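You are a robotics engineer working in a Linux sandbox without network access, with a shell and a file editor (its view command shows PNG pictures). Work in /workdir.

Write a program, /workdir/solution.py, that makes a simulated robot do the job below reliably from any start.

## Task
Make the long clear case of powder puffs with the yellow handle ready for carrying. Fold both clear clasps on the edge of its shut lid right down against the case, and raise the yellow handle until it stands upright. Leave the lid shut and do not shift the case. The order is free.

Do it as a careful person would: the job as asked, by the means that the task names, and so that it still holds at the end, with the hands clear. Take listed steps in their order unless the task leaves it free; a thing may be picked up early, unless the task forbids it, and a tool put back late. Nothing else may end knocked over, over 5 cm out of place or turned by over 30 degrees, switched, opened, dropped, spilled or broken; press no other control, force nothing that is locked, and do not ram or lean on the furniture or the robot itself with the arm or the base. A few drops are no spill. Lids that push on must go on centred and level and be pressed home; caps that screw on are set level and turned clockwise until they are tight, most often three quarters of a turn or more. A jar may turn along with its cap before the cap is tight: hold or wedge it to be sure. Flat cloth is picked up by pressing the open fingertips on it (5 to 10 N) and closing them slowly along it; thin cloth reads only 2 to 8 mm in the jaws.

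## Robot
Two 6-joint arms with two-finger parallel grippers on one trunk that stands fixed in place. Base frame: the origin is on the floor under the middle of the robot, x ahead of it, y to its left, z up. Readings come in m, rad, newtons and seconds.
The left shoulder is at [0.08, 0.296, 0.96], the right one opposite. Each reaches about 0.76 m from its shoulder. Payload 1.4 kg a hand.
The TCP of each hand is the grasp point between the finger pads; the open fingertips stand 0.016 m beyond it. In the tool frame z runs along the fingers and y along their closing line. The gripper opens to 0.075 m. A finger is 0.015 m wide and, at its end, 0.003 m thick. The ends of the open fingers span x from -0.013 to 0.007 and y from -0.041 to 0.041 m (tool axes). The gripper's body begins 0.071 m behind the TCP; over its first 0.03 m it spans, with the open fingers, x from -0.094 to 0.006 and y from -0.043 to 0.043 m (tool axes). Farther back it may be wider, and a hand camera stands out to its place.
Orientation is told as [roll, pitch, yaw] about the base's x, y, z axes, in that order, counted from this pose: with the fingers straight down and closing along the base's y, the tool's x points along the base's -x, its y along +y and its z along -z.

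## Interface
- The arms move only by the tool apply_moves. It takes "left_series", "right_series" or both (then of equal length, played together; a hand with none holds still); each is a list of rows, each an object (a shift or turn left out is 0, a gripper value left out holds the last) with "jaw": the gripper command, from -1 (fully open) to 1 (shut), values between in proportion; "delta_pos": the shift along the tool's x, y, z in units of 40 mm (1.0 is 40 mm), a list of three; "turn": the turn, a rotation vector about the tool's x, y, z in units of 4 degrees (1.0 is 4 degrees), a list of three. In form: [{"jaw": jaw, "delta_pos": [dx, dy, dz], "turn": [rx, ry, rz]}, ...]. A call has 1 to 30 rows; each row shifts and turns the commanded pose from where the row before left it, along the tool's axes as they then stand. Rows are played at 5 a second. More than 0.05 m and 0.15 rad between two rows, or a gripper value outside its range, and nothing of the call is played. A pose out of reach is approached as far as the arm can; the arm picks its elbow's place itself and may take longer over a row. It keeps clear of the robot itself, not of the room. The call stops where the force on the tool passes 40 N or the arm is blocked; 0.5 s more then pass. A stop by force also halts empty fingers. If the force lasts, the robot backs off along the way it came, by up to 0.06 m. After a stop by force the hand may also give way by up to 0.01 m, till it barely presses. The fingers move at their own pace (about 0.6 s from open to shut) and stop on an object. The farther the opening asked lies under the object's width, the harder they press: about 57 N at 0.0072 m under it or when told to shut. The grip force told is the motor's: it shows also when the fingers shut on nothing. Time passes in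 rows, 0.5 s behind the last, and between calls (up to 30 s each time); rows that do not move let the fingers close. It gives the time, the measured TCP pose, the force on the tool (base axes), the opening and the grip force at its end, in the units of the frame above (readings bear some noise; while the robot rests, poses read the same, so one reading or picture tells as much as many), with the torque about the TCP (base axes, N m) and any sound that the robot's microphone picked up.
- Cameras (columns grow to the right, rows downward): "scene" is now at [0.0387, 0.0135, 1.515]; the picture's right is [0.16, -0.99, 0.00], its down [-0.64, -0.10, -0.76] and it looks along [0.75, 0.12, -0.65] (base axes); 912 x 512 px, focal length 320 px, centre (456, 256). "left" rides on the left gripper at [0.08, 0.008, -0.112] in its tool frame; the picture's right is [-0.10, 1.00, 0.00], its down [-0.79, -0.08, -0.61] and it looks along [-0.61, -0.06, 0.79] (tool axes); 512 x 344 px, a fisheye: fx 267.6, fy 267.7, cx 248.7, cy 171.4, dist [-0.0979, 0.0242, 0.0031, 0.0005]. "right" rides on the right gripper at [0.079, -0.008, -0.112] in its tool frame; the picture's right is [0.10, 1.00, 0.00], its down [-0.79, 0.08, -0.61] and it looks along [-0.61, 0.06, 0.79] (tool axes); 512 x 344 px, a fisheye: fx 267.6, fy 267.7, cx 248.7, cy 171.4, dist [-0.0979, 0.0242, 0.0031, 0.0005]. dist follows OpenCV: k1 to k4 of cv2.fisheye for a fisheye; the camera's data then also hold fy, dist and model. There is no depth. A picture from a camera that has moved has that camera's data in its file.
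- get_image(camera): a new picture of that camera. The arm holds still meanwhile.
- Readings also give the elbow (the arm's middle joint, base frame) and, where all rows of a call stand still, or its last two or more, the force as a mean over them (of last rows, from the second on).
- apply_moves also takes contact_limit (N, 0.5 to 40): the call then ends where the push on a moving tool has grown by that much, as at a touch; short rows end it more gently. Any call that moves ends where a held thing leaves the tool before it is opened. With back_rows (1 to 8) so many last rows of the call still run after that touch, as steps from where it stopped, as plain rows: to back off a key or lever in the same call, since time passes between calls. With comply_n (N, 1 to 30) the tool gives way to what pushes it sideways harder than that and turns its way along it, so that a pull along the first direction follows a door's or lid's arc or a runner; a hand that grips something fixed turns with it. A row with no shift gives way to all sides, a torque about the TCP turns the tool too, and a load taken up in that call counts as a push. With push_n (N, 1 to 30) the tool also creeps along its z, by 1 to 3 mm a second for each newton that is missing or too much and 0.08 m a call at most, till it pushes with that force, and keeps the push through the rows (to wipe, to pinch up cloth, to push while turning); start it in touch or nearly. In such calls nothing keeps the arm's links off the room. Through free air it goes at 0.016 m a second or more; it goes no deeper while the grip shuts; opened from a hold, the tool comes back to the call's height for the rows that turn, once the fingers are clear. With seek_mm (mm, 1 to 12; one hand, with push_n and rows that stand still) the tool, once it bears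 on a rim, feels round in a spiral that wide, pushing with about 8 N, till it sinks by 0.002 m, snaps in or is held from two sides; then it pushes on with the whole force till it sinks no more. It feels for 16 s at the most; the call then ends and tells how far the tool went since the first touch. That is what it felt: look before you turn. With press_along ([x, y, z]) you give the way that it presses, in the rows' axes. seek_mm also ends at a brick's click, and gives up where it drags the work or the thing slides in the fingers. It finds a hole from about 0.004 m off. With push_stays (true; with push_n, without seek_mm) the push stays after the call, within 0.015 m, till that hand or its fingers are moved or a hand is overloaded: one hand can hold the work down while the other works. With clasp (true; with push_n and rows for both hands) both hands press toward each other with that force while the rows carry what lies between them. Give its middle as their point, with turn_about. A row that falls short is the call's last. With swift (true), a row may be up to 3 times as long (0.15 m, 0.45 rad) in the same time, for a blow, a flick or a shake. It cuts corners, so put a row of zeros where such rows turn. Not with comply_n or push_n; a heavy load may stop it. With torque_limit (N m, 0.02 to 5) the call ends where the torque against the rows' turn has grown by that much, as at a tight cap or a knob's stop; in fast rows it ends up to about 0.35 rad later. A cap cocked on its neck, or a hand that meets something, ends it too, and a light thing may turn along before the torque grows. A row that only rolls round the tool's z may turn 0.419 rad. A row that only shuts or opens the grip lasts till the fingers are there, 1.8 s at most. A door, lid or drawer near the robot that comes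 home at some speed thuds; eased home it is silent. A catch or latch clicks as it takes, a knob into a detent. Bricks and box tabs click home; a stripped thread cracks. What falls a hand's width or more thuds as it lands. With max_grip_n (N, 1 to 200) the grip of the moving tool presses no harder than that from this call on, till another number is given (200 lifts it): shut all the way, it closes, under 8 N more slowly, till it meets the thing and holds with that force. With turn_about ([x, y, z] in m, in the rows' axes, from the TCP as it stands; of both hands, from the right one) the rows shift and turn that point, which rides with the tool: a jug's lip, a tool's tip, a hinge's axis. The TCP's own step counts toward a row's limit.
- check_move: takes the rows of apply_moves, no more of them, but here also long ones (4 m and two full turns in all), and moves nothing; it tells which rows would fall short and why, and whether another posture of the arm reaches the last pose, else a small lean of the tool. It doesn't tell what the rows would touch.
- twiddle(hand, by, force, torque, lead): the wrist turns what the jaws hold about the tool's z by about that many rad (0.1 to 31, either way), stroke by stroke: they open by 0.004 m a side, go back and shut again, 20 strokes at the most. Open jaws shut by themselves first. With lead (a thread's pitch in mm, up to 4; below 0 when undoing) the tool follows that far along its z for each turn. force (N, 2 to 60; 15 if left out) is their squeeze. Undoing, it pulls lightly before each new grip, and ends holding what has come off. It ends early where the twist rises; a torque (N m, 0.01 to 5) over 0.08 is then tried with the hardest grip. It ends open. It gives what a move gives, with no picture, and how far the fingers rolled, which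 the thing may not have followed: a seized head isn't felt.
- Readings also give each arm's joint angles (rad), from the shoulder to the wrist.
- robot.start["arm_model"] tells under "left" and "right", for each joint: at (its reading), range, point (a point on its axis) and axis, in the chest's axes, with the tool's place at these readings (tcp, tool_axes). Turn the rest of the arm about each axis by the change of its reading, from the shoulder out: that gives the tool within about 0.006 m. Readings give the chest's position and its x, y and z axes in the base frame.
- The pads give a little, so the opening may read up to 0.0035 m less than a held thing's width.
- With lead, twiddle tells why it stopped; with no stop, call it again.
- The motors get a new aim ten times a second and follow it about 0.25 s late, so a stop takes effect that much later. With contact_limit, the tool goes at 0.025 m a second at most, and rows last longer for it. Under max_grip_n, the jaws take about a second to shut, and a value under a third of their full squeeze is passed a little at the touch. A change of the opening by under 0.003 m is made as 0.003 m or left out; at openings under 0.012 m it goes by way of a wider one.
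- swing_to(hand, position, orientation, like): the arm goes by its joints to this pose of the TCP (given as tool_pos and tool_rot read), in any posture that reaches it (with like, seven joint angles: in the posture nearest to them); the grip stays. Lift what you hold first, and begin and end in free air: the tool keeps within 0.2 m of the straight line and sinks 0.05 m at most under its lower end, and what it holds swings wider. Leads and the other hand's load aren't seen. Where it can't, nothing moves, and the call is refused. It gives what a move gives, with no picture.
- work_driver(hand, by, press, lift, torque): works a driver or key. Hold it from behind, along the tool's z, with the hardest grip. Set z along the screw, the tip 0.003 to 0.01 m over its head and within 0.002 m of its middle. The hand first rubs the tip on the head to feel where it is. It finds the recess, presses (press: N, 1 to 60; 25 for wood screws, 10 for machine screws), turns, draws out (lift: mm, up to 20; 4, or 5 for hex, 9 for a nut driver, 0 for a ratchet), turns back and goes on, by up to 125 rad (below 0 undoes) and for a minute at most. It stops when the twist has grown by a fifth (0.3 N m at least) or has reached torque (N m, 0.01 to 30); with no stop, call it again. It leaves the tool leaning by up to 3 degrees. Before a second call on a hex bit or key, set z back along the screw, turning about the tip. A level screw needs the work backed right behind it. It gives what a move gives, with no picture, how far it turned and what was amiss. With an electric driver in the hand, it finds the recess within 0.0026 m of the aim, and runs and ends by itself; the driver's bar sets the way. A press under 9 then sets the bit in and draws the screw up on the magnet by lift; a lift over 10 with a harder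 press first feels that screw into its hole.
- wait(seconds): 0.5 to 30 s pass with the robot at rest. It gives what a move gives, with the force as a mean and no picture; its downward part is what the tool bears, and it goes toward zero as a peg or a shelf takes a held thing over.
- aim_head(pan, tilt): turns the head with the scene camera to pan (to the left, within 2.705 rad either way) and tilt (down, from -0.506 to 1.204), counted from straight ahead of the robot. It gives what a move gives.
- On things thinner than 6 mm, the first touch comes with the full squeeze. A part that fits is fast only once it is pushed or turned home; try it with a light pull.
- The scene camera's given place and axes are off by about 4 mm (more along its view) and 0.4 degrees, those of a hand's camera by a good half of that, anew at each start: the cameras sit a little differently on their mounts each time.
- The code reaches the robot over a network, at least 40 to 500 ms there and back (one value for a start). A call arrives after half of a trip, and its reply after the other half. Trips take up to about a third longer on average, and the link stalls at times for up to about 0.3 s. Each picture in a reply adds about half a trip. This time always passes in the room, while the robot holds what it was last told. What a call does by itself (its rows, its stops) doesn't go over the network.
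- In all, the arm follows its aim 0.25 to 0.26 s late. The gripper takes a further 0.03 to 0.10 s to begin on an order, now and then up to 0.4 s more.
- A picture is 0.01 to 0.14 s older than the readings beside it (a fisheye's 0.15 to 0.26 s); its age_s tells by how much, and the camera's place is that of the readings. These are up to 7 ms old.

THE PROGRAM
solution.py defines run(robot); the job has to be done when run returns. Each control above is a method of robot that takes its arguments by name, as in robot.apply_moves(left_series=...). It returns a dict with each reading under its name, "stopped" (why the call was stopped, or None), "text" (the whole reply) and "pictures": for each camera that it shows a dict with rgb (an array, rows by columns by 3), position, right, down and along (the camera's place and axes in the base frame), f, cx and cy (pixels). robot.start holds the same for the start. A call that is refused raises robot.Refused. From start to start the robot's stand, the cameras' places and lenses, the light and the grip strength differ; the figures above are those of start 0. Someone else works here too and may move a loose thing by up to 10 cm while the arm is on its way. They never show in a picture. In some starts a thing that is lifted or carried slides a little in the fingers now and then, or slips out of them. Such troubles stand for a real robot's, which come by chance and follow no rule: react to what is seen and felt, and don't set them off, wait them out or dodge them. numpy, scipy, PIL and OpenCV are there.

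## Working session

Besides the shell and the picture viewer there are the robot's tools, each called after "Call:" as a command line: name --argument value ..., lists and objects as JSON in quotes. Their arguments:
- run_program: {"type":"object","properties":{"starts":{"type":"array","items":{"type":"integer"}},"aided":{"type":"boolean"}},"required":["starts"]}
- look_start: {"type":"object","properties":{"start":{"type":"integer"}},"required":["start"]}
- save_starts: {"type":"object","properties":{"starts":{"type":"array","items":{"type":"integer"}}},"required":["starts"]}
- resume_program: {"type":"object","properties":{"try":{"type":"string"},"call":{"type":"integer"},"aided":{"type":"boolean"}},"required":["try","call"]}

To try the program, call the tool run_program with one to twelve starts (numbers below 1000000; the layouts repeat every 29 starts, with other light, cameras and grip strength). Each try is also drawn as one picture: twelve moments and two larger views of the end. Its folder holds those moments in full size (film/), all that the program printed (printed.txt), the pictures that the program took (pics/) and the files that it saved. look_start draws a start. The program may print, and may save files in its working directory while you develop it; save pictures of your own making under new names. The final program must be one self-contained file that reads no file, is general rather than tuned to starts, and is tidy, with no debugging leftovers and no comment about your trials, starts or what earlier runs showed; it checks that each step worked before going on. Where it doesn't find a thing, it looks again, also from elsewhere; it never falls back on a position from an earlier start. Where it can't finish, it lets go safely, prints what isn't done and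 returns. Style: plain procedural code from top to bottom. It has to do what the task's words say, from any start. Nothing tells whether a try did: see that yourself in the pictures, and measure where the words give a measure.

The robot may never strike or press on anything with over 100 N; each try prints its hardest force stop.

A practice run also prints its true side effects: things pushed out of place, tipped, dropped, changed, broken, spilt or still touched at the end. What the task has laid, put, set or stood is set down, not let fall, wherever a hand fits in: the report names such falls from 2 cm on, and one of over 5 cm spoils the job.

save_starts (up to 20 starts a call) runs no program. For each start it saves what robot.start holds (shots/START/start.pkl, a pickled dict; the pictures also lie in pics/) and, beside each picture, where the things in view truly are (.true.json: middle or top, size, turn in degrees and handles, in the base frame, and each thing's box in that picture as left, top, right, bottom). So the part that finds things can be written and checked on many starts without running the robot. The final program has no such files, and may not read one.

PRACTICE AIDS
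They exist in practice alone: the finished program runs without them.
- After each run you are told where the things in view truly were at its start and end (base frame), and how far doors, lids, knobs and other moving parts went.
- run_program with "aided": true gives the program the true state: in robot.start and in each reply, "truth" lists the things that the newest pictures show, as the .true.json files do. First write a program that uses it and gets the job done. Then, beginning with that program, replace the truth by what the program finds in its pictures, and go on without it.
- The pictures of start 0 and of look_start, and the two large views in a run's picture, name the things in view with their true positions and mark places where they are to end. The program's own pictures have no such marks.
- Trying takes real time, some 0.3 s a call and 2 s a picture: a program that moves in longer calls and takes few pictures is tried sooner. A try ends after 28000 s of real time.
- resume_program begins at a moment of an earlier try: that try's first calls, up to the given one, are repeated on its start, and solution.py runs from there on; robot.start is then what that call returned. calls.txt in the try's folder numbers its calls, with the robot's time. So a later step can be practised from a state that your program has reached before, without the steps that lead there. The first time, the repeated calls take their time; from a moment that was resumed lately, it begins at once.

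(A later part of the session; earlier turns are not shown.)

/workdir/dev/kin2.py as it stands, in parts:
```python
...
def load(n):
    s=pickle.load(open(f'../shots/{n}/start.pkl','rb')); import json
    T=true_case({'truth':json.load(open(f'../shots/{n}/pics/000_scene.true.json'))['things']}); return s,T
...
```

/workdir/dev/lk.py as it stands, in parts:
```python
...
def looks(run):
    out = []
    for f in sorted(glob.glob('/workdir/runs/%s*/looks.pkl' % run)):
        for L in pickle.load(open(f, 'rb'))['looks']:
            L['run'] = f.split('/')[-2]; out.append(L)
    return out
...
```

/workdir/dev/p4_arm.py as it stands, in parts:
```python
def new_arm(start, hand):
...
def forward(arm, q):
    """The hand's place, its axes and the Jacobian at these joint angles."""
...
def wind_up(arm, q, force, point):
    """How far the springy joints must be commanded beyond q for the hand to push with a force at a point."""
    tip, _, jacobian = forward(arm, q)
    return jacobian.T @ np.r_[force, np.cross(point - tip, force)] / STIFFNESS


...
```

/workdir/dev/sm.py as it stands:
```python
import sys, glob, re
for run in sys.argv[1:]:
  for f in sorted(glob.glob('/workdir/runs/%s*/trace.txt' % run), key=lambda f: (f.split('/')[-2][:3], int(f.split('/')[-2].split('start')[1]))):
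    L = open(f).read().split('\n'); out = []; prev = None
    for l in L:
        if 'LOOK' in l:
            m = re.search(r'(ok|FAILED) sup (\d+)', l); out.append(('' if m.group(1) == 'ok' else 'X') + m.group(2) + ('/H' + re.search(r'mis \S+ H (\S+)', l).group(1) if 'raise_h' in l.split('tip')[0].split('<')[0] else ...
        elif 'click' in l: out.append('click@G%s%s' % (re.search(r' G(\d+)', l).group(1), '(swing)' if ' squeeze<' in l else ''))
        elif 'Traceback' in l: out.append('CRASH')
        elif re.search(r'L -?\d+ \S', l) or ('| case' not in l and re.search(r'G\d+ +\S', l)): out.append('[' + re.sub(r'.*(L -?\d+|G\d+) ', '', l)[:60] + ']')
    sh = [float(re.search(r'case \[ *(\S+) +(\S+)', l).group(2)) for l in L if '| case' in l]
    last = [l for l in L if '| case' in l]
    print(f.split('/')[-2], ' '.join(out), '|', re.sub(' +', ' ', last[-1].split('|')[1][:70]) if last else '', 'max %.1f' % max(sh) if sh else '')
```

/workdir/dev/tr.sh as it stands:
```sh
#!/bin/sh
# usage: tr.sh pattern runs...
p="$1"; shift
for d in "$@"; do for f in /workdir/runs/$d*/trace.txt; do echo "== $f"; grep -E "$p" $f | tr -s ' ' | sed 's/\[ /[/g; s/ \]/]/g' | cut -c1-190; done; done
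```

Call:
run_program --starts '[8,22,5,6]' --aided true

```text
start 8: the program ran to its end; ended at 127 s after 69 calls; force stops 0; side effects: puffa was pushed out of place; puffb was pushed out of place; puffc was pushed out of place; puffd was pushed out of place; puffb was pushed out of place; puffb was pushed out of place; picture: runs/023_start8/film.png
truly, at the start (base frame, m): carry handle middle [0.572, 0.077, 0.829], turned to -0.0 degrees (shut 0.0, open 90.0); stained powder puff middle [0.46, 0.136, 0.779]; powder puff middle [0.469, 0.128, 0.778]; powder puff middle [0.478, 0.125, 0.779]; powder puff middle [0.484, 0.12, 0.78]; powder puff middle [0.492, 0.104, 0.777]; powder puff middle [0.508, 0.096, 0.78]; powder puff middle [0.51, 0.086, 0.777]; powder puff middle [0.525, 0.083, 0.778]; puff case lid middle [0.552, 0.057, 0.822], turned to -0.0 degrees (shut 0.0, open 184.0); powder puff middle [0.525, 0.071, 0.777]; powder puff middle [0.543, 0.068, 0.779]; powder puff middle [0.543, 0.056, 0.777]; puff case middle [0.55, 0.055, 0.779], turned -45.0 degrees; powder puff middle [0.554, 0.044, 0.775]; powder puff middle [0.562, 0.038, 0.778]
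truly, at the end (base frame, m): left clasp middle [0.494, 0.091, 0.807], turned to -0.0 degrees (shut 0.0, open 100.0); right clasp middle [0.605, -0.007, 0.807], turned to -0.0 degrees (shut 0.0, open 100.0); carry handle middle [0.588, 0.085, 0.858], turned to 86.7 degrees (shut 0.0, open 90.0); powder compact lid middle [0.243, 0.614, 0.799], turned to 110.0 degrees (shut 0.0, open 125.0); powder compact middle [0.198, 0.58, 0.756], turned -53.0 degrees; stained powder puff middle [0.509, 0.176, 0.779]; powder puff middle [0.518, 0.171, 0.778]; powder puff middle [0.52, 0.162, 0.779]; powder puff middle [0.528, 0.157, 0.78]; powder puff middle [0.527, 0.132, 0.777]; powder puff middle [0.539, 0.132, 0.776]; powder puff middle [0.547, 0.128, 0.78]; powder puff middle [0.549, 0.117, 0.777]
truly, parts that move: carry handle turns from 0 (shut) to 90 (open) degrees: -0 at the start, -0 to 86.7 on the way, 86.7 at the end; puff case lid turns from 0 (shut) to 184 (open) degrees: -0 at the start, -0 to 0.3 on the way, -0 at the end; powder compact lid turns from 0 (shut) to 125 (open) degrees: 110 at the start, 110 to 110 on the way, 110 at the end; left clasp turns from 0 (shut) to 100 (open) degrees: 74.8 at the start, -0 to 74.8 on the way, -0 at the end; right clasp turns from 0 (shut) to 100 (open) degrees: 74.8 at the start, -0 to 74.8 on the way, -0 at the end
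Both clasps clicked shut and the handle stands upright.

start 22: the program ran to its end; ended at 156 s after 85 calls; force stops 0; side effects: none; picture: runs/023_start22/film.png
truly, at the start (base frame, m): left clasp middle [0.384, 0.065, 0.817], turned to 74.8 degrees (shut 0.0, open 100.0); carry handle middle [0.501, 0.077, 0.829], turned to -0.0 degrees (shut 0.0, open 90.0); stained powder puff middle [0.39, 0.136, 0.779]; powder puff middle [0.398, 0.128, 0.778]; powder puff middle [0.407, 0.125, 0.779]; powder puff middle [0.413, 0.12, 0.78]; powder puff middle [0.421, 0.104, 0.777]; powder puff middle [0.431, 0.101, 0.776]; powder puff middle [0.437, 0.096, 0.78]; puff case lid middle [0.481, 0.057, 0.822], turned to -0.0 degrees (shut 0.0, open 184.0); powder puff middle [0.44, 0.086, 0.777]; powder puff middle [0.455, 0.084, 0.778]; powder puff middle [0.455, 0.071, 0.777]; powder puff middle [0.473, 0.068, 0.779]; powder puff middle [0.473, 0.057, 0.777]; puff case middle [0.479, 0.055, 0.779], turned -45.0 degrees
truly, at the end (base frame, m): left clasp middle [0.406, 0.079, 0.807], turned to -0.0 degrees (shut 0.0, open 100.0); right clasp middle [0.514, -0.023, 0.807], turned to -0.0 degrees (shut 0.0, open 100.0); carry handle middle [0.499, 0.07, 0.858], turned to 88.5 degrees (shut 0.0, open 90.0); stained powder puff middle [0.41, 0.155, 0.779]; powder puff middle [0.426, 0.152, 0.778]; powder compact middle [0.127, 0.58, 0.756], turned -53.0 degrees; powder puff middle [0.436, 0.15, 0.779]; powder puff middle [0.442, 0.144, 0.78]; powder puff middle [0.437, 0.115, 0.777]; powder puff middle [0.447, 0.112, 0.776]; powder puff middle [0.453, 0.107, 0.78]; powder puff middle [0.456, 0.097, 0.777]; locking flap middle [0.658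, 0.421, 0.893], turned to -0.0 degrees (shut 0.0, open 100.0); powder puff middle [0.471, 0.095, 0.778]; powder puff middle [0.471, 0.082, 0.777]; puff case lid middle [0.499, 0.069, 0.822], turned to -0.0 degrees (shut 0.0, open 184.0)
truly, parts that move: left clasp turns from 0 (shut) to 100 (open) degrees: 74.8 at the start, -0 to 74.8 on the way, -0 at the end; carry handle turns from 0 (shut) to 90 (open) degrees: -0 at the start, -0 to 88.5 on the way, 88.5 at the end; puff case lid turns from 0 (shut) to 184 (open) degrees: -0 at the start, -0 to 0.3 on the way, -0 at the end; right clasp turns from 0 (shut) to 100 (open) degrees: 74.8 at the start, -0 to 74.8 on the way, -0 at the end; powder compact lid turns from 0 (shut) to 125 (open) degrees: 110 at the start, 110 to 110 on the way, 110 at the end; locking flap turns from 0 (shut) to 100 (open) degrees: -0 at the start, -0 to -0 on the way, -0 at the end
Both clasps clicked shut and the handle stands upright.

start 5: the program ran to its end; ended at 126 s after 72 calls; force stops 0; side effects: none; picture: runs/023_start5/film.png
truly, at the start (base frame, m): left clasp middle [0.317, -0.326, 0.817], turned to 74.8 degrees (shut 0.0, open 100.0); right clasp middle [0.317, -0.474, 0.817], turned to 74.8 degrees (shut 0.0, open 100.0); carry handle middle [0.409, -0.4, 0.829], turned to -0.0 degrees (shut 0.0, open 90.0); puff case lid middle [0.38, -0.4, 0.822], turned to -0.0 degrees (shut 0.0, open 184.0); powder puff middle [0.372, -0.35, 0.777]; powder puff middle [0.377, -0.341, 0.78]; powder puff middle [0.371, -0.325, 0.777]; powder puff middle [0.372, -0.371, 0.777]; powder puff middle [0.377, -0.308, 0.78]; powder puff middle [0.376, -0.333, 0.776]; powder puff middle [0.38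, -0.363, 0.778]; powder puff middle [0.372, -0.291, 0.778]; powder puff middle [0.377, -0.299, 0.779]; powder puff middle [0.374, -0.394, 0.777]; powder puff middle [0.382, -0.386, 0.779]; stained powder puff middle [0.372, -0.279, 0.779]
truly, at the end (base frame, m): left clasp middle [0.342, -0.332, 0.807], turned to -0.0 degrees (shut 0.0, open 100.0); right clasp middle [0.346, -0.48, 0.807], turned to -0.0 degrees (shut 0.0, open 100.0); carry handle middle [0.399, -0.404, 0.858], turned to 91.6 degrees (shut 0.0, open 90.0); puff case lid middle [0.4, -0.404, 0.822], turned to -0.0 degrees (shut 0.0, open 184.0); powder puff middle [0.39, -0.375, 0.777]; powder puff middle [0.389, -0.354, 0.777]; powder puff middle [0.394, -0.345, 0.78]; powder puff middle [0.392, -0.399, 0.777]; powder puff middle [0.388, -0.329, 0.777]; powder puff middle [0.399, -0.39, 0.779]; powder puff middle [0.398, -0.366, 0.778]; powder puff middle [0.393, -0.337, 0.776]; powder puff middle [0.394, -0.425, 0.778]; powder puff middle [0.393, -0.312, 0.78]; powder puff middle [0.392, -0.415, 0.775]; powder puff middle [0.389, -0.434, 0.777]
truly, parts that move: left clasp turns from 0 (shut) to 100 (open) degrees: 74.8 at the start, -0 to 74.8 on the way, -0 at the end; right clasp turns from 0 (shut) to 100 (open) degrees: 74.8 at the start, -0 to 74.8 on the way, -0 at the end; carry handle turns from 0 (shut) to 90 (open) degrees: -0 at the start, -0 to 91.6 on the way, 91.6 at the end; puff case lid turns from 0 (shut) to 184 (open) degrees: -0 at the start, -0 to -0 on the way, -0 at the end
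Both clasps clicked shut and the handle stands upright.

start 6: the program ran to its end; ended at 129 s after 64 calls; force stops 0; side effects: none; picture: runs/023_start6/film.png
truly, at the start (base frame, m): left clasp middle [0.455, 0.135, 0.817], turned to 74.8 degrees (shut 0.0, open 100.0); carry handle middle [0.572, 0.148, 0.829], turned to -0.0 degrees (shut 0.0, open 90.0); stained powder puff middle [0.46, 0.207, 0.779]; powder puff middle [0.468, 0.199, 0.778]; powder puff middle [0.478, 0.196, 0.779]; powder puff middle [0.484, 0.191, 0.78]; powder puff middle [0.492, 0.175, 0.777]; powder puff middle [0.508, 0.167, 0.78]; powder puff middle [0.51, 0.157, 0.777]; puff case lid middle [0.552, 0.127, 0.822], turned to -0.0 degrees (shut 0.0, open 184.0); powder puff middle [0.525, 0.154, 0.778]; powder puff middle [0.525, 0.142, 0.777]; powder puff middle [0.543, 0.139, 0.779]; powder puff middle [0.543, 0.127, 0.777]; puff case middle [0.55, 0.125, 0.779], turned -45.0 degrees; powder puff middle [0.554, 0.115, 0.775]
truly, at the end (base frame, m): left clasp middle [0.479, 0.151, 0.807], turned to -0.0 degrees (shut 0.0, open 100.0); right clasp middle [0.583, 0.045, 0.807], turned to -0.0 degrees (shut 0.0, open 100.0); carry handle middle [0.572, 0.138, 0.858], turned to 88.2 degrees (shut 0.0, open 90.0); stained powder puff middle [0.48, 0.217, 0.779]; powder puff middle [0.489, 0.209, 0.778]; powder puff middle [0.498, 0.207, 0.779]; powder puff middle [0.504, 0.201, 0.78]; powder compact lid middle [0.243, 0.685, 0.799], turned to 110.0 degrees (shut 0.0, open 125.0); powder compact middle [0.198, 0.651, 0.756], turned -53.0 degrees; powder puff middle [0.512, 0.185, 0.777]; powder puff middle [0.522, 0.182, 0.776]; powder puff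 middle [0.528, 0.177, 0.78]; powder puff middle [0.53, 0.167, 0.777]; powder puff middle [0.545, 0.164, 0.778]; powder puff middle [0.545, 0.153, 0.777]; puff case lid middle [0.571, 0.137, 0.822], turned to -0.0 degrees (shut 0.0, open 184.0)
truly, parts that move: left clasp turns from 0 (shut) to 100 (open) degrees: 74.8 at the start, -0 to 74.8 on the way, -0 at the end; carry handle turns from 0 (shut) to 90 (open) degrees: -0 at the start, -0 to 88.2 on the way, 88.2 at the end; puff case lid turns from 0 (shut) to 184 (open) degrees: -0 at the start, -0 to -0 on the way, -0 at the end; powder compact lid turns from 0 (shut) to 125 (open) degrees: 110 at the start, 110 to 110 on the way, 110 at the end; right clasp turns from 0 (shut) to 100 (open) degrees: 74.8 at the start, -0 to 74.8 on the way, -0 at the end
Both clasps clicked shut and the handle stands upright.
```

```bash
cd /workdir/dev && python3 sm.py 023 | cut -c1-300; ./tr.sh "squeeze|shut_cl" 023_start8 | grep -v "LOOK\|settle" | head -50
```

```text
023_start5 89 56 54 click@G55 55 53 click@G49 51 42 44 45 45 45/H54 47/H90 |  case [ 4. 20. 0.] 1.7 H 92 C [-0. -0.] L -0 max 23.0
023_start6 97 82 70 click@G44 54 52 click@G37 40 41 40 38 42 38/H53 39/H89 |  case [ 6.4 20.5 0. ] -0.4 H 88 C [-0. -0.] L -0 max 20.5
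023_start8 93 77 68 click@G19 56 51 click@G15 46 42 39 41 43 39/H54 38/H87 |  case [ 5.7 43.8 0. ] 3.7 H 87 C [-0. -0.] L -0 max 43.8
023_start22 87 82 72 click@G39 52 48 click@G35 47 39 41 37 39 [stopped in row 1 (left hand): the held thing left the tool; ] 48 40 39 35 39 38/H54 39/H84 39/H87 |  case [ 4.2 21.2 0. ] 1.6 H 88 C [-0. -0.] L -0 max 21.2
== /workdir/runs/023_start8/trace.txt
 15 t 24 r press<squeeze tip [-84.6 -40.6 -35.4] off [-2.1 -4.5 -7.5] F [-0. -6. 23.] gap 68.5 G3 | case [0. 0. 0.] 0.0 H -0 C [11.2 74.8] L -0
 16 t 30 r grip<squeeze tip [-85.1 -38.3 -35.4] off [-2.6 -2.1 -7.4] F [0. -4. 21.] gap 66.7 G17 | case [0. 1.4 0.] 0.0 H -0 C [9.1 74.8] L -0
 17 t 31 r grip<squeeze tip [-84.6 -37.1 -35.2] off [-2.1 -0.9 -7.3] F [-0. -8. 21.] gap 66.3 G33 | case [0.7 2.1 0.] 0.0 H -0 C [7.3 74.8] L -0
 18 t 32 r grip<squeeze tip [-84.9 -36.8 -35.4] off [-2.4 -0.6 -7.4] F [-0. -7. 21.] gap 66.3 G33 | case [0. 2.8 0.] 0.0 H -0 C [7.5 74.8] L -0
 19 t 32 r grip<squeeze tip [-80.8 -29.2 -32.8] off [1.7 6.9 -4.8] F [-0. -2. 19.] gap 53.9 G19 | case [3.5 19.1 0.] 0.4 H -0 C [-0. 74.8] L -0 heard: click
 20 t 34 r squeeze<shut_cl tip [-79.8 -30.7 -34.] off [2.7 5.5 -6.] F [-1. -0. 20.] gap 53.3 G21 | case [3.5 19.1 0.] 0.4 H -0 C [-0. 74.8] L -0
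 21 t 36 r grip<squeeze tip [-80.5 -30.6 -34.] off [2. 5.5 -6.] F [1. -0. 19.] gap 53.3 G12 | case [3.5 19.1 0.] 0.4 H -0 C [-0. 74.8] L -0
 22 t 38 r press<squeeze tip [-80.2 -25.4 -25.] off [2.3 10.8 2.9] F [1. 2. 5.] gap 53.3 G12 | case [3.5 19.1 0.] 0.4 H -0 C [-0. 74.8] L -0
 23 t 40 r grip<squeeze tip [-80.3 -26. -25.7] off [2.2 10.2 2.3] F [1. 2. 5.] gap 55.8 G3 | case [3.5 19.1 0.] 0.8 H -0 C [-0. 74.8] L -0
 24 t 42 r press<squeeze tip [-77.9 -25.5 -21.7] off [4.6 10.7 6.2] F [-1. 3. -0.] gap 55.5 G0 | case [3.5 19.1 0.] 0.8 H -0 C [-0. 74.8] L -0
 25 t 44 r grip<squeeze tip [-79.3 -25.8 -22.3] off [3.2 10.4 5.6] F [0. -0. -0.] gap 67.6 G0 | case [3.5 19.1 0.] 0.8 H -0 C [-0. 74.8] L -0
 26 t 46 r move<shut_cl tip [-82.2 -49.9 37.1] off [0.3 -0.7 -1.] F [-1. 5. -2.] gap 67.6 G0 | case [3.5 19.1 0.] 0.8 H -0 C [-0. 74.8] L -0
 34 t 59 r press<squeeze tip [67.6 -37.3 -36.4] off [-1.8 -1.2 -8.4] F [1. -2. 22.] gap 68.2 G3 | case [3.5 20.5 0.] 1.2 H -0 C [-0. 11.2] L -0
 35 t 65 r grip<squeeze tip [68.3 -34.6 -35.3] off [-1.2 1.6 -7.3] F [0. -4. 21.] gap 66.7 G16 | case [3.5 21.9 0.] 1.6 H -0 C [-0. 9.6] L -0
 36 t 66 r grip<squeeze tip [68.2 -34.4 -35.8] off [-1.3 1.8 -7.8] F [1. -2. 21.] gap 66.3 G27 | case [3.5 21.9 0.] 1.6 H -0 C [-0. 8.9] L -0
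 37 t 67 r grip<squeeze tip [68.3 -33.6 -35.2] off [-1.2 2.5 -7.3] F [1. -3. 20.] gap 66.0 G33 | case [4.2 22.6 0.] 1.6 H -0 C [-0. 8.1] L -0
 38 t 68 r grip<squeeze tip [68.5 -27. -32.6] off [-1. 9.2 -4.6] F [2. -3. 20.] gap 53.0 G15 | case [3.5 36.1 0.] 2.8 H -0 C [-0. -0.] L -0 heard: click
 39 t 70 r squeeze<shut_cl tip [67.4 -27.9 -33.9] off [-2.1 8.2 -5.9] F [1. -1. 22.] gap 53.0 G16 | case [3.5 36.1 0.] 2.8 H -0 C [-0. -0.] L -0
 40 t 71 r grip<squeeze tip [67.5 -27.9 -33.9] off [-2. 8.3 -5.9] F [0. -1. 21.] gap 53.0 G16 | case [3.5 36.1 0.] 2.8 H -0 C [-0. -0.] L -0
 41 t 74 r press<squeeze tip [71.3 -24. -25.] off [1.8 12.2 3.] F [-1. -5. 6.] gap 53.0 G15 | case [4.2 36.8 0.] 2.8 H -0 C [-0. -0.] L -0
 42 t 75 r grip<squeeze tip [71.9 -24.7 -25.5] off [2.4 11.5 2.5] F [-1. -1. 7.] gap 56.4 G2 | case [4.2 36.8 0.] 2.8 H -0 C [-0. -0.] L -0
 43 t 78 r press<squeeze tip [71. -23.9 -21.7] off [1.5 12.2 6.3] F [-1. -3. 1.] gap 55.8 G0 | case [4.2 36.8 0.] 2.8 H -0 C [-0. -0.] L -0
 44 t 79 r grip<squeeze tip [71. -24.5 -22.5] off [1.5 11.7 5.5] F [-0. -2. 1.] gap 67.9 G0 | case [4.2 36.8 0.] 2.8 H -0 C [-0. -0.] L -0
 45 t 81 r move<shut_cl tip [68.7 -47.9 33.7] off [-0.8 1.3 -4.3] F [2. 6. -2.] gap 67.9 G0 | case [4.2 36.8 0.] 2.8 H -0 C [-0. -0.] L -0
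```

```bash
cd /workdir/dev && ./tr.sh "squeeze" 023_start22 023_start6 023_start5 | grep -v "LOOK\|settle" | sed 's/off \[[^]]*\]//; s/ H -0//; s/ L -0//' | awk '/==/||/press<squeeze/&&++n%3==1||/G[1-9][0-9]/' | head -70
```

```text
== /workdir/runs/023_start22/trace.txt
 13 t 23 r press<squeeze tip [-82.2 -40.3 -34.1]  F [-1. -6. 23.] gap 68.3 G2 | case [0. 0. 0.] 0.0 C [19. 74.8]
 14 t 29 r grip<squeeze tip [-82.7 -35.9 -33.4]  F [0. -6. 20.] gap 64.7 G16 | case [0. 2.8 0.] 0.0 C [10.5 74.7]
 15 t 30 r grip<squeeze tip [-82.9 -35.2 -33.8]  F [1. -7. 21.] gap 64.4 G28 | case [0. 2.8 0.] 0.0 C [9.4 74.7]
 16 t 31 r grip<squeeze tip [-82.9 -34.4 -33.6]  F [-0. -7. 20.] gap 64.0 G34 | case [0. 2.8 0.] 0.0 C [8.1 74.7]
 17 t 32 r grip<squeeze tip [-81.5 -28. -30.2]  F [-1. -6. 20.] gap 56.8 G39 | case [0. 12.7 2.] -0.4 C [-0. 74.8] heard: click
 18 t 34 r squeeze<shut_cl tip [-82.7 -29.3 -32.9]  F [-1. -5. 18.] gap 56.8 G39 | case [0. 9.9 0.] -0.4 C [-0. 74.8]
 19 t 35 r grip<squeeze tip [-82.2 -29.4 -32.9]  F [1. -2. 18.] gap 57.4 G14 | case [0. 9.9 0.] -0.4 C [-0. 74.8]
 20 t 38 r press<squeeze tip [-81.8 -26.3 -27.6]  F [0. -1. 3.] gap 57.4 G14 | case [0.7 10.6 0.] -0.4 C [-0. 74.8]
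 32 t 59 r press<squeeze tip [69.4 -38.6 -32.]  F [0. -6. 24.] gap 68.0 G2 | case [0. 9.9 0.] 0.0 C [-0. 17.5]
 33 t 65 r grip<squeeze tip [69.4 -34.4 -31.7]  F [-1. -6. 21.] gap 65.0 G16 | case [0. 12.7 0.] 0.0 C [-0. 9.2]
 34 t 66 r grip<squeeze tip [69.8 -33.6 -31.6]  F [-1. -7. 22.] gap 64.4 G28 | case [0.7 13.4 0.] 0.4 C [-0. 8.4]
 35 t 67 r grip<squeeze tip [69.8 -29.9 -30.4]  F [-1. -6. 19.] gap 62.4 G35 | case [0.7 16.3 1.] 0.4 C [-0. -0.] heard: click
 36 t 70 r squeeze<shut_cl tip [70.1 -31.4 -32.1]  F [1. -4. 20.] gap 61.1 G32 | case [0.7 14.8 0.] 0.4 C [-0. -0.]
 37 t 71 r grip<squeeze tip [70.2 -31.2 -32.]  F [-1. -7. 20.] gap 61.4 G14 | case [0.7 14.8 0.] 0.4 C [-0. -0.]
 38 t 74 r press<squeeze tip [72.9 -28.5 -26.4]  F [-0. 0. 6.] gap 61.4 G13 | case [0. 15.6 0.] 0.4 C [-0. -0.] L 0
== /workdir/runs/023_start6/trace.txt
 12 t 22 r press<squeeze tip [-81.3 -42.4 -36.]  F [-0. -6. 23.] gap 68.4 G2 | case [-0.7 0.7 0.] 0.0 C [11.1 74.8]
 13 t 28 r grip<squeeze tip [-81.7 -37.5 -34.5]  F [1. -8. 21.] gap 63.0 G18 | case [-0.7 2.1 0.] 0.0 C [8.9 74.8]
 14 t 30 r grip<squeeze tip [-81.6 -36.6 -34.8]  F [0. -8. 21.] gap 62.8 G29 | case [-1.4 2.8 0.] 0.0 C [8. 74.8]
 15 t 31 r grip<squeeze tip [-81.9 -32.5 -33.1]  F [0. -8. 21.] gap 60.6 G44 | case [-1.4 5.7 1.] 0.0 C [-0. 74.8] heard: click
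 16 t 33 r squeeze<shut_cl tip [-81.6 -31.6 -35.7]  F [0. -3. 21.] gap 59.4 G38 | case [-0.7 7.8 0.] 0.0 C [-0. 74.8]
 17 t 34 r grip<squeeze tip [-82. -31.7 -35.7]  F [0. -2. 20.] gap 59.6 G12 | case [-0.7 7.8 0.] 0.0 C [-0. 74.8]
 18 t 37 r press<squeeze tip [-82.5 -27.2 -27.2]  F [1. -3. 5.] gap 59.6 G11 | case [-0.7 7.8 0.] 0.0 C [-0. 74.8] L 0
 30 t 58 r press<squeeze tip [68.8 -39. -36.]  F [0. -5. 21.] gap 68.8 G4 | case [-1.4 8.5 0.] 1.2 C [-0. 11.2]
 31 t 64 r grip<squeeze tip [68.8 -34.6 -35.3]  F [-0. -5. 22.] gap 63.6 G19 | case [-0.7 10.6 0.] 1.2 C [-0. 9.3]
 32 t 65 r grip<squeeze tip [68.9 -33.2 -34.1]  F [-0. -8. 22.] gap 63.2 G28 | case [-1.4 11.3 0.] 1.2 C [-0. 8.8]
 33 t 66 r grip<squeeze tip [69.3 -27.7 -34.1]  F [1. -1. 20.] gap 61.2 G37 | case [-0.7 16.3 1.] 1.6 C [-0. -0.] heard: click
 34 t 68 r squeeze<shut_cl tip [69.6 -28.7 -35.6]  F [2. 1. 20.] gap 60.8 G35 | case [-0.7 14.8 0.] 1.6 C [-0. -0.]
 35 t 69 r grip<squeeze tip [69.5 -28.5 -35.3]  F [0. -4. 19.] gap 61.0 G12 | case [-0.7 14.8 0.] 1.6 C [-0. -0.]
 36 t 72 r press<squeeze tip [71.5 -25.1 -27.2]  F [-0. -2. 4.] gap 60.8 G12 | case [-0.7 14.8 0.] 1.6 C [-0. -0.] L 0
== /workdir/runs/023_start5/trace.txt
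 18 t 26 r press<squeeze tip [-80.8 -31.2 -25.6]  F [-2. -8. 24.] gap 68.6 G4 | case [-1. 7. 0.] -2.3 C [11.2 74.8]
 19 t 32 r grip<squeeze tip [-79.2 -27.7 -23.9]  F [-2. -6. 22.] gap 63.5 G17 | case [-1. 8. 0.] -2.3 C [9.9 74.7]
 20 t 33 r grip<squeeze tip [-79.6 -26.9 -24.2]  F [-2. -8. 22.] gap 62.9 G34 | case [0. 9. 0.] -1.7 C [8.3 74.7]
 21 t 34 r grip<squeeze tip [-79.2 -26.5 -24.1]  F [-1. -7. 20.] gap 62.9 G34 | case [0. 9. 0.] -1.7 C [8. 74.7]
 22 t 35 r grip<squeeze tip [-76.3 -21. -23.8]  F [-1. -5. 19.] gap 60.0 G55 | case [1. 16. 1.] -0.6 C [-0. 74.7] heard: click
 23 t 37 r squeeze<shut_cl tip [-75.1 -21.3 -25.7]  F [-3. -6. 20.] gap 59.7 G52 | case [2. 15. 0.] -0.6 C [-0. 74.7]
 24 t 38 r grip<squeeze tip [-75.2 -21.2 -25.8]  F [-2. -5. 20.] gap 60.0 G14 | case [2. 16. 0.] -0.6 C [-0. 74.7]
 25 t 40 r press<squeeze tip [-76.4 -20.5 -23.6]  F [1. 2. 3.] gap 60.0 G14 | case [2. 16. 0.] -0.6 C [-0. 74.7]
 39 t 64 r press<squeeze tip [68.4 -37.1 -28.4]  F [0. -8. 24.] gap 68.0 G3 | case [2. 16. 0.] 0.6 C [-0. 11.2]
 40 t 69 r grip<squeeze tip [69.2 -32.5 -27.3]  F [-3. -6. 22.] gap 61.6 G17 | case [2. 18. 0.] 1.1 C [-0. 9.6]
 41 t 70 r grip<squeeze tip [69.1 -32. -27.1]  F [-2. -7. 22.] gap 61.4 G28 | case [2. 18. 0.] 1.1 C [-0. 9.3]
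 42 t 71 r grip<squeeze tip [69.2 -31.4 -26.9]  F [-1. -7. 22.] gap 61.0 G43 | case [2. 19. 0.] 1.1 C [-0. 7.7]
 43 t 72 r grip<squeeze tip [70.2 -26.8 -25.3]  F [-0. -6. 19.] gap 58.3 G49 | case [3. 23. 1.] 1.7 C [-0. -0.] heard: click
 44 t 74 r squeeze<shut_cl tip [70.7 -27.3 -27.3]  F [-1. -5. 19.] gap 58.3 G49 | case [3. 21. 0.] 1.7 C [-0. -0.]
 45 t 75 r grip<squeeze tip [70.8 -27.2 -27.3]  F [-2. -4. 20.] gap 58.7 G14 | case [3. 21. 0.] 1.7 C [-0. -0.]
 46 t 78 r press<squeeze tip [72.4 -26.4 -24.6]  F [-0. 0. 4.] gap 58.7 G14 | case [3. 21. 0.] 1.7 C [-0. -0.] L 0
```

```bash
cd /workdir/dev && ./tr.sh "squeeze" 021_start6 021_start7 021_start8 021_start22 | grep -v "LOOK\|settle" | sed 's/off \[[^]]*\]//; s/ H -0//; s/ L -0//' | awk '/==/||/G[1-9][0-9]/' | head -70
```

```text
== /workdir/runs/021_start6/trace.txt
 13 t 31 r grip<squeeze tip [-80.8 -40.4 -36.6]  F [-2. -4. 23.] gap 65.0 G20 | case [-0.7 0.7 0.] -0.4 C [10.6 74.8]
 14 t 32 r grip<squeeze tip [-81. -40.3 -35.3]  F [-0. -4. 22.] gap 64.8 G29 | case [-0.7 0.7 0.] -0.4 C [10.3 74.8]
 15 t 33 r grip<squeeze tip [-81.3 -38.7 -34.2]  F [-1. -2. 22.] gap 64.2 G37 | case [-0.7 2.1 0.] -0.4 C [7.9 74.8]
 16 t 35 r squeeze<shut_cl tip [-80.8 -37.6 -34.3]  F [-0. 1. 21.] gap 61.8 G37 | case [-1.4 1.4 0.] -0.4 C [-0. 74.8] heard: click
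 17 t 36 r grip<squeeze tip [-81.8 -37.6 -34.4]  F [0. -2. 22.] gap 62.0 G12 | case [-0.7 2.1 0.] -0.4 C [-0. 74.8]
 18 t 39 r press<squeeze tip [-81.9 -31.4 -24.3]  F [0. -5. 5.] gap 62.0 G11 | case [-0.7 2.1 0.] -0.4 C [-0. 74.8] L 0
 30 t 67 r grip<squeeze tip [69.5 -39.9 -34.5]  F [-1. -3. 23.] gap 66.4 G18 | case [-0.7 2.1 0.] 0.0 C [-0. 10.7]
 31 t 68 r grip<squeeze tip [69.6 -39.6 -34.3]  F [-1. -4. 23.] gap 66.0 G28 | case [-0.7 2.1 0.] 0.0 C [-0. 9.8]
 32 t 70 r grip<squeeze tip [69.4 -38.4 -34.3]  F [-1. -6. 22.] gap 65.6 G38 | case [-0.7 2.1 0.] 0.0 C [-0. 8.1]
 33 t 72 r squeeze<shut_cl tip [70. -36.8 -33.7]  F [0. 1. 22.] gap 63.6 G34 | case [-0.7 2.1 0.] 0.0 C [-0. -0.] heard: click
 34 t 73 r grip<squeeze tip [70.4 -37. -33.8]  F [-2. 1. 22.] gap 64.0 G12 | case [-0.7 2.1 0.] 0.0 C [-0. -0.]
 35 t 76 r press<squeeze tip [72.1 -31. -23.3]  F [-2. -4. 5.] gap 64.0 G11 | case [-0.7 2.1 0.] 0.0 C [-0. -0.] L 0
== /workdir/runs/021_start7/trace.txt
 11 t 30 r grip<squeeze tip [-83.6 -40.6 -35.9]  F [-0. -2. 23.] gap 61.9 G16 | case [0. 1.4 0.] -0.4 C [10.8 74.8]
 12 t 31 r grip<squeeze tip [-83.8 -40.4 -36.1]  F [0. -5. 21.] gap 61.9 G31 | case [0. 1.4 0.] -0.4 C [10.6 74.8]
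 13 t 32 r grip<squeeze tip [-83.6 -39.9 -36.1]  F [-0. -3. 21.] gap 61.6 G41 | case [0. 1.4 0.] -0.4 C [9.4 74.8]
 14 t 35 r squeeze<shut_cl tip [-83.7 -37. -33.2]  F [-1. 0. 20.] gap 59.7 G40 | case [0. 1.4 0.] -0.4 C [0.2 74.8] heard: click
 15 t 36 r grip<squeeze tip [-84.1 -37.1 -32.6]  F [-1. -0. 21.] gap 59.7 G13 | case [0. 1.4 0.] -0.4 C [0.1 74.8]
 16 t 39 r press<squeeze tip [-82. -29.6 -23.3]  F [0. -0. 6.] gap 59.7 G12 | case [-0.7 2.1 0.] -0.4 C [0.1 74.8]
 28 t 67 r grip<squeeze tip [68.8 -39.1 -33.]  F [-1. -5. 22.] gap 62.7 G16 | case [0. 2.8 0.] 0.0 C [-0. 16.3]
 29 t 69 r grip<squeeze tip [69.5 -38.8 -31.7]  F [-1. -4. 22.] gap 62.7 G31 | case [0. 2.8 0.] 0.0 C [-0. 15.8]
 30 t 70 r grip<squeeze tip [69.3 -36.4 -31.1]  F [-1. -4. 22.] gap 61.6 G36 | case [0. 4.2 1.] 0.0 C [-0. 10.2]
 31 t 73 r squeeze<shut_cl tip [69.6 -35.7 -31.6]  F [-1. -0. 21.] gap 60.4 G40 | case [0. 2.8 0.] 0.4 C [-0. 5.3]
 32 t 74 r grip<squeeze tip [70. -35.9 -31.7]  F [-1. -0. 22.] gap 60.8 G13 | case [0. 2.8 0.] 0.4 C [-0. 5.1]
 33 t 77 r press<squeeze tip [71.3 -29.7 -23.3]  F [0. 1. 7.] gap 60.8 G13 | case [0. 2.8 0.] 0.4 C [-0. 5.1]
== /workdir/runs/021_start8/trace.txt
 12 t 29 r grip<squeeze tip [-87.6 -43.7 -37.7]  F [1. 4. 21.] gap 65.7 G16 | case [0. 0. 0.] -0.4 C [10.3 74.8]
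 13 t 30 r grip<squeeze tip [-87.2 -43.3 -37.8]  F [-0. 3. 21.] gap 65.4 G33 | case [0. 0. 0.] -0.4 C [9.2 74.8]
 14 t 31 r grip<squeeze tip [-87.7 -43.4 -37.8]  F [1. 2. 20.] gap 65.4 G34 | case [0. 0. 0.] -0.4 C [9.1 74.8]
 15 t 33 r squeeze<shut_cl tip [-87.2 -43.2 -37.3]  F [-0. -0. 21.] gap 61.7 G41 | case [0. 0. 0.] -0.4 C [-0. 74.8] heard: click
 16 t 34 r grip<squeeze tip [-87.4 -43.7 -37.2]  F [-0. -1. 21.] gap 62.0 G13 | case [0. 0. 0.] -0.4 C [-0. 74.8]
 17 t 37 r press<squeeze tip [-83.8 -36.4 -26.3]  F [-0. -4. 6.] gap 61.7 G13 | case [0. 0. 0.] -0.4 C [-0. 74.8] L 0
 30 t 65 r grip<squeeze tip [67.9 -40.2 -38.]  F [1. 2. 22.] gap 67.0 G16 | case [0.7 0.7 0.] 0.0 C [-0. 10.2]
 31 t 66 r grip<squeeze tip [67.8 -40. -38.1]  F [2. 1. 22.] gap 66.7 G34 | case [0.7 0.7 0.] 0.0 C [-0. 8.3]
 32 t 67 r grip<squeeze tip [67.8 -40. -38.1]  F [1. 2. 22.] gap 66.7 G34 | case [0.7 0.7 0.] 0.0 C [-0. 8.3]
 33 t 70 r squeeze<shut_cl tip [66.1 -42.7 -37.9]  F [1. 1. 22.] gap 62.6 G41 | case [0.7 0.7 0.] 0.0 C [-0. 7.3]
 34 t 71 r grip<squeeze tip [65.7 -43. -37.9]  F [2. 1. 23.] gap 63.2 G16 | case [0.7 0.7 0.] 0.0 C [-0. 9.9]
 35 t 74 r press<squeeze tip [70.3 -37.1 -26.5]  F [1. -2. 7.] gap 62.9 G15 | case [0.7 0.7 0.] 0.4 C [-0. 10.1]
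 50 t108 r grip<squeeze tip [65.1 -42.8 -45.1]  F [2. 4. 25.] gap 67.0 G16 | case [0. 1.4 0.] 0.4 C [-0. 10.4]
== /workdir/runs/021_start22/trace.txt
 12 t 29 r grip<squeeze tip [-81.6 -44.5 -40.8]  F [-0. -1. 21.] gap 63.0 G16 | case [0. 0. 0.] 0.0 C [20.3 74.8]
 13 t 30 r grip<squeeze tip [-81.2 -44.2 -40.9]  F [-1. -1. 21.] gap 62.7 G28 | case [0. 0. 0.] 0.0 C [19.4 74.7]
 14 t 31 r grip<squeeze tip [-80.8 -44.5 -41.3]  F [-1. -2. 21.] gap 62.7 G36 | case [0. 0. 0.] 0.0 C [19.3 74.7]
 15 t 33 r squeeze<shut_cl tip [-80.6 -43.3 -40.2]  F [-1. -0. 21.] gap 59.4 G32 | case [0. 0. 0.] 0.0 C [7.8 74.7]
 16 t 34 r grip<squeeze tip [-81.1 -43.6 -40.4]  F [-0. 1. 20.] gap 60.1 G15 | case [0. 0. 0.] 0.0 C [9.5 74.7]
 17 t 37 r press<squeeze tip [-81.5 -36.8 -32.]  F [1. 1. 5.] gap 59.4 G13 | case [0. 0. 0.] 0.0 C [10. 74.7]
 31 t 71 r grip<squeeze tip [-80.5 -45.7 -46.1]  F [-2. 0. 23.] gap 60.7 G16 | case [0. 0. 0.] 0.0 C [10.1 74.6]
 32 t 72 r grip<squeeze tip [-80.9 -45.6 -46.]  F [-1. -0. 22.] gap 60.4 G29 | case [0. 0. 0.] 0.0 C [9.9 74.6]
 33 t 73 r grip<squeeze tip [-81. -45.7 -46.]  F [-2. -2. 21.] gap 60.4 G35 | case [0. 0. 0.] 0.0 C [9.6 74.6]
 34 t 74 r grip<squeeze tip [-80.7 -45.2 -46.]  F [-2. -3. 23.] gap 59.7 G55 | case [0. 0. 0.] 0.0 C [7.7 74.6]
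 35 t 76 r squeeze<shut_cl tip [-81.2 -46.4 -46.]  F [-1. 1. 23.] gap 57.1 G41 | case [0. 0. 0.] 0.0 C [7.3 74.6]
 36 t 77 r grip<squeeze tip [-81.5 -46.7 -46.]  F [-1. 0. 23.] gap 57.8 G16 | case [0. 0. 0.] 0.0 C [9.6 74.6]
 37 t 80 r press<squeeze tip [-81. -37.4 -31.7]  F [1. -5. 6.] gap 57.4 G15 | case [0. 0. 0.] 0.0 C [10.1 74.6]
 98 t183 r grip<squeeze tip [73. -48.4 -36.8]  F [-3. -1. 22.] gap 52.5 G17 | case [0. 1.4 0.] 0.0 C [11.2 74.7]
 99 t185 r squeeze<shut_cl tip [73.3 -47.7 -36.4]  F [-3. 0. 21.] gap 52.5 G17 | case [0. 1.4 0.] 0.0 C [11.2 71.]
100 t186 r grip<squeeze tip [73.2 -47.7 -36.4]  F [-2. -0. 21.] gap 52.5 G17 | case [0. 1.4 0.] 0.0 C [11.2 71.]
129 t238 r grip<squeeze tip [74.4 -49.9 -42.6]  F [-4. 1. 22.] gap 53.1 G17 | case [0. 1.4 0.] 0.0 C [11.2 76.2]
130 t240 r squeeze<shut_cl tip [74.4 -49.3 -42.8]  F [-2. 3. 23.] gap 53.1 G16 | case [0. 1.4 0.] 0.0 C [11.2 72.5]
131 t241 r grip<squeeze tip [74.4 -49.3 -42.8]  F [-2. 3. 23.] gap 53.1 G16 | case [0. 1.4 0.] 0.0 C [11.2 72.5]
```

```bash
cd /workdir/dev && ./tr.sh "lift_h|raise_h" 023_start22 | grep -v "settle" | sed 's/off \[[^]]*\]//; s/ C \[-0. -0.\]//; s/ L -0//' | head -30; python3 - <<'EOF'
import pickle, numpy as np, sys
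sys.path.insert(0, '/workdir')
src = ''.join(open(f'/workdir/dev/{f}').read() for f in ('p1_head.py','p2_vision.py','p3_find.py','p4_arm.py','p5_job.py'))
exec(src)
st = pickle.load(open('/workdir/shots/8/start.pkl','rb'))
L = pickle.load(open('/workdir/runs/023_start8/looks.pkl','rb'))['looks']
arm = new_arm(st, 'right')
for l in L[1:5]:
    q = l['q']; tip = forward(arm, q)[0]; c = l['after']
    for f in ([0,0,-22],[0,3,0]):
        w = wind_up(arm, q, c['rot']@f, tip); print(np.round(w,3), np.round((forward(arm,q+w)[0]-tip)@c['rot']*1000,1))
EOF
```

```text
== /workdir/runs/023_start22/trace.txt
 46 LOOK survey<raise_h tip [-103. 2.4 85.9] ok sup 47 mis 0.51 H -1 err [-2.3 2.3 -7.8] [-1.2 0.7 1.8] | case [0.7 14.8 0.] 0.4 H -0
 48 LOOK lift_ha<raise_h tip [3.8 28.7 48.6] ok sup 39 mis 0.49 H -1 err [0.2 7.2 -8.5] [-1.9 1.6 0.1] | case [0.7 14.8 0.] 0.4 H -0
 50 LOOK lift_ha<raise_h tip [-1.8 26. 32.6] ok sup 41 mis 0.44 H -1 err [-0.1 6.8 -7.9] [-1.3 1.1 0.2] | case [0.7 14.8 0.] 0.4 H -0
 52 LOOK lift_ha<raise_h tip [-1.5 29.5 32.6] ok sup 37 mis 0.50 H -1 err [-2.8 1.3 -6.8] [-0.7 0.3 2.3] | case [0.7 14.8 0.] 0.4 H -0
 54 LOOK lift_ha<raise_h tip [4.1 33.3 7.9] ok sup 39 mis 0.51 H -1 err [1.8 -1. -8.7] [-0.8 0.7 0.7] | case [0.7 14.8 0.] 0.4 H -0
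 55 t102 l move<lift_ha tip [1.1 35.7 -8.1]  F [-2. -0. 1.] gap 29.4 G0 | case [0.7 14.8 0.] 0.4 H -0
 56 t104 l grip<lift_ha tip [3. 36.3 -7.]  F [-1. -1. 1.] gap 10.9 G28 | case [2.1 17.7 0.] 0.8 H -0 L 0 stopped in row 1 (left hand): the held thing left the too
 57 t106 l grip<lift_ha tip [2.9 36.5 -7.1]  F [-0. -0. 0.] gap 30.0 G0 | case [2.1 17.7 0.] 0.8 H -0
 58 t107 l move<lift_ha tip [-5. 36.3 7.4]  F [5. 0. -1.] gap 30.0 G0 | case [2.1 17.7 0.] 0.8 H -0
 60 LOOK survey<raise_h tip [-104.3 -1.4 79.6] ok sup 48 mis 0.51 H -2 err [-0.6 0.8 -8.3] [-1.2 0.5 1.3] | case [2.1 17.7 0.] 0.8 H -0
 63 LOOK lift_ha<raise_h tip [2.2 30.6 48.4] ok sup 40 mis 0.50 H -2 err [1. 7.3 -8.8] [-2.1 1. -0.2] | case [2.1 17.7 0.] 0.8 H -0
 65 LOOK lift_ha<raise_h tip [-0.7 25.7 30.] ok sup 39 mis 0.44 H -2 err [1.1 7.2 -8.] [-1.7 1. -0.1] | case [2.1 17.7 0.] 0.8 H -0
 67 LOOK lift_ha<raise_h tip [-1.8 31.1 28.3] ok sup 35 mis 0.48 H -2 err [-1.4 1.8 -7.6] [-0.9 0.2 2.1] | case [2.1 17.7 0.] 0.8 H -0
 69 LOOK lift_ha<raise_h tip [4.7 35.5 5.7] ok sup 39 mis 0.51 H -2 err [3.5 -0.1 -9.6] [-1.7 0.9 0.8] | case [2.1 17.7 0.] 0.8 H -0
 70 t123 l move<lift_ha tip [0.8 37.2 -9.]  F [4. 2. 4.] gap 27.4 G0 | case [2.1 17.7 0.] 0.8 H -0
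 71 t124 l grip<lift_ha tip [3.5 37.8 -7.9]  F [5. 2. 4.] gap 11.2 G25 | case [2.1 20.5 0.] 1.2 H -0 L 0
 72 t128 l move<lift_ha tip [4.7 20.3 25.1]  F [1. 0. 2.] gap 10.9 G24 | case [4.2 21.2 0.] 1.6 H 56
 73 t130 l grip<lift_ha tip [4.2 20.4 24.6]  F [-1. 0. 3.] gap 30.0 G0 | case [4.2 21.2 0.] 1.6 H 56
 74 t131 l move<lift_ha tip [-2.1 12.7 38.1]  F [1. 2. -2.] gap 30.0 G0 | case [4.2 21.2 0.] 1.6 H 56
 76 LOOK raise_h tip [-4.7 7.1 54.6] ok sup 38 mis 0.45 H 54 err [2. 3.1 -9.1] [-2.2 2. 1.1] | case [4.2 21.2 0.] 1.6 H 56
 80 LOOK raise_h tip [1.2 8.8 53.3] ok sup 39 mis 0.29 H 84 err [2.6 2.1 -10.1] [-1.8 2. 1.2] | case [4.2 21.2 0.] 1.6 H 86
 84 LOOK raise_h tip [0.4 9.6 56.4] ok sup 39 mis 0.30 H 87 err [2.6 1.8 -9.8] [-1.5 2.2 1.1] | case [4.2 21.2 0.] 1.6 H 88
[-0.001  0.148  0.101  0.264  0.102 -0.057] [   8.8 -129.2 -124.5]
[-0.    -0.004 -0.011 -0.059  0.004  0.012] [ 2.3 16.9 14.9]
[-0.001  0.148  0.099  0.262  0.103 -0.057] [  10.8 -132.9 -122.3]
[-0.001 -0.005 -0.012 -0.059  0.005  0.013] [ 2.4 17.7 15.6]
[-0.002  0.149  0.096  0.217  0.167 -0.059] [ -14.9 -112.8 -125.5]
[ 0.005 -0.004 -0.01  -0.054 -0.007  0.012] [ 1.4 14.8 12.8]
[-0.002  0.158  0.097  0.213  0.158 -0.057] [ -18.4 -118.  -132. ]
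[ 0.006 -0.005 -0.01  -0.055 -0.009  0.012] [ 0.8 15.6 13.5]
```

```bash
cd /workdir/dev && grep -h -B2 "blocked" ../runs/021*/trace.txt ../runs/020*/trace.txt ../runs/019*/trace.txt | tr -s ' ' | cut -c1-330 | head -20; grep -l blocked ../runs/0[12]*/trace.txt
```

```text
 49 t102 r move<<genexp tip [-82.4 -32. -10.7] off [0.1 0.7 0.3] F [ 0. -5. 2.] gap 67.7 G0 | case [0. 0. 0.] 0.0 H -0 C [11.2 74.6] L -0
 50 t104 r move<<genexp tip [-80.8 -35.1 -28.1] off [ 1.7 1. -0.1] F [ 1. -4. 2.] gap 67.7 G0 | case [0. 0. 0.] 0.0 H -0 C [11.2 74.6] L -0
 51 t110 r press<squeeze tip [-82.6 -33.4 -32.5] off [-0.1 2.8 -4.5] F [ 0. -7. 5.] gap 67.7 G2 | case [0. 2.8 0. ] -0.8 H -0 C [11.2 74.5] L -0 stopped in row 21 (right hand): the arm was blocked (hand on something outside); the commanded pose is now the measured one
--
 49 t102 r press<squeeze tip [ 64.8 -43.6 -45.4] off [ -4.7 -7.4 -17.4] F [ 2. 4. 23.] gap 69.1 G7 | case [0.7 2.1 0. ] 0.4 H -0 C [-0. 11.2] L -0
 50 t108 r grip<squeeze tip [ 65.1 -42.8 -45.1] off [ -4.4 -6.6 -17.1] F [ 2. 4. 25.] gap 67.0 G16 | case [0. 1.4 0. ] 0.4 H -0 C [-0. 10.4] L -0
 51 t109 r grip<squeeze tip [ 70.1 -27.2 -21.9] off [0.6 8.9 6.1] F [-3. -8. 4.] gap 57.3 G0 | case [-1.4 12.7 0. ] 3.7 H -0 C [-0. 11.2] L -0 stopped in row 2 (right hand): the arm was blocked (hand on something outside); the commanded pose is now the measured one
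../runs/021_start22/trace.txt
../runs/021_start8/trace.txt
```

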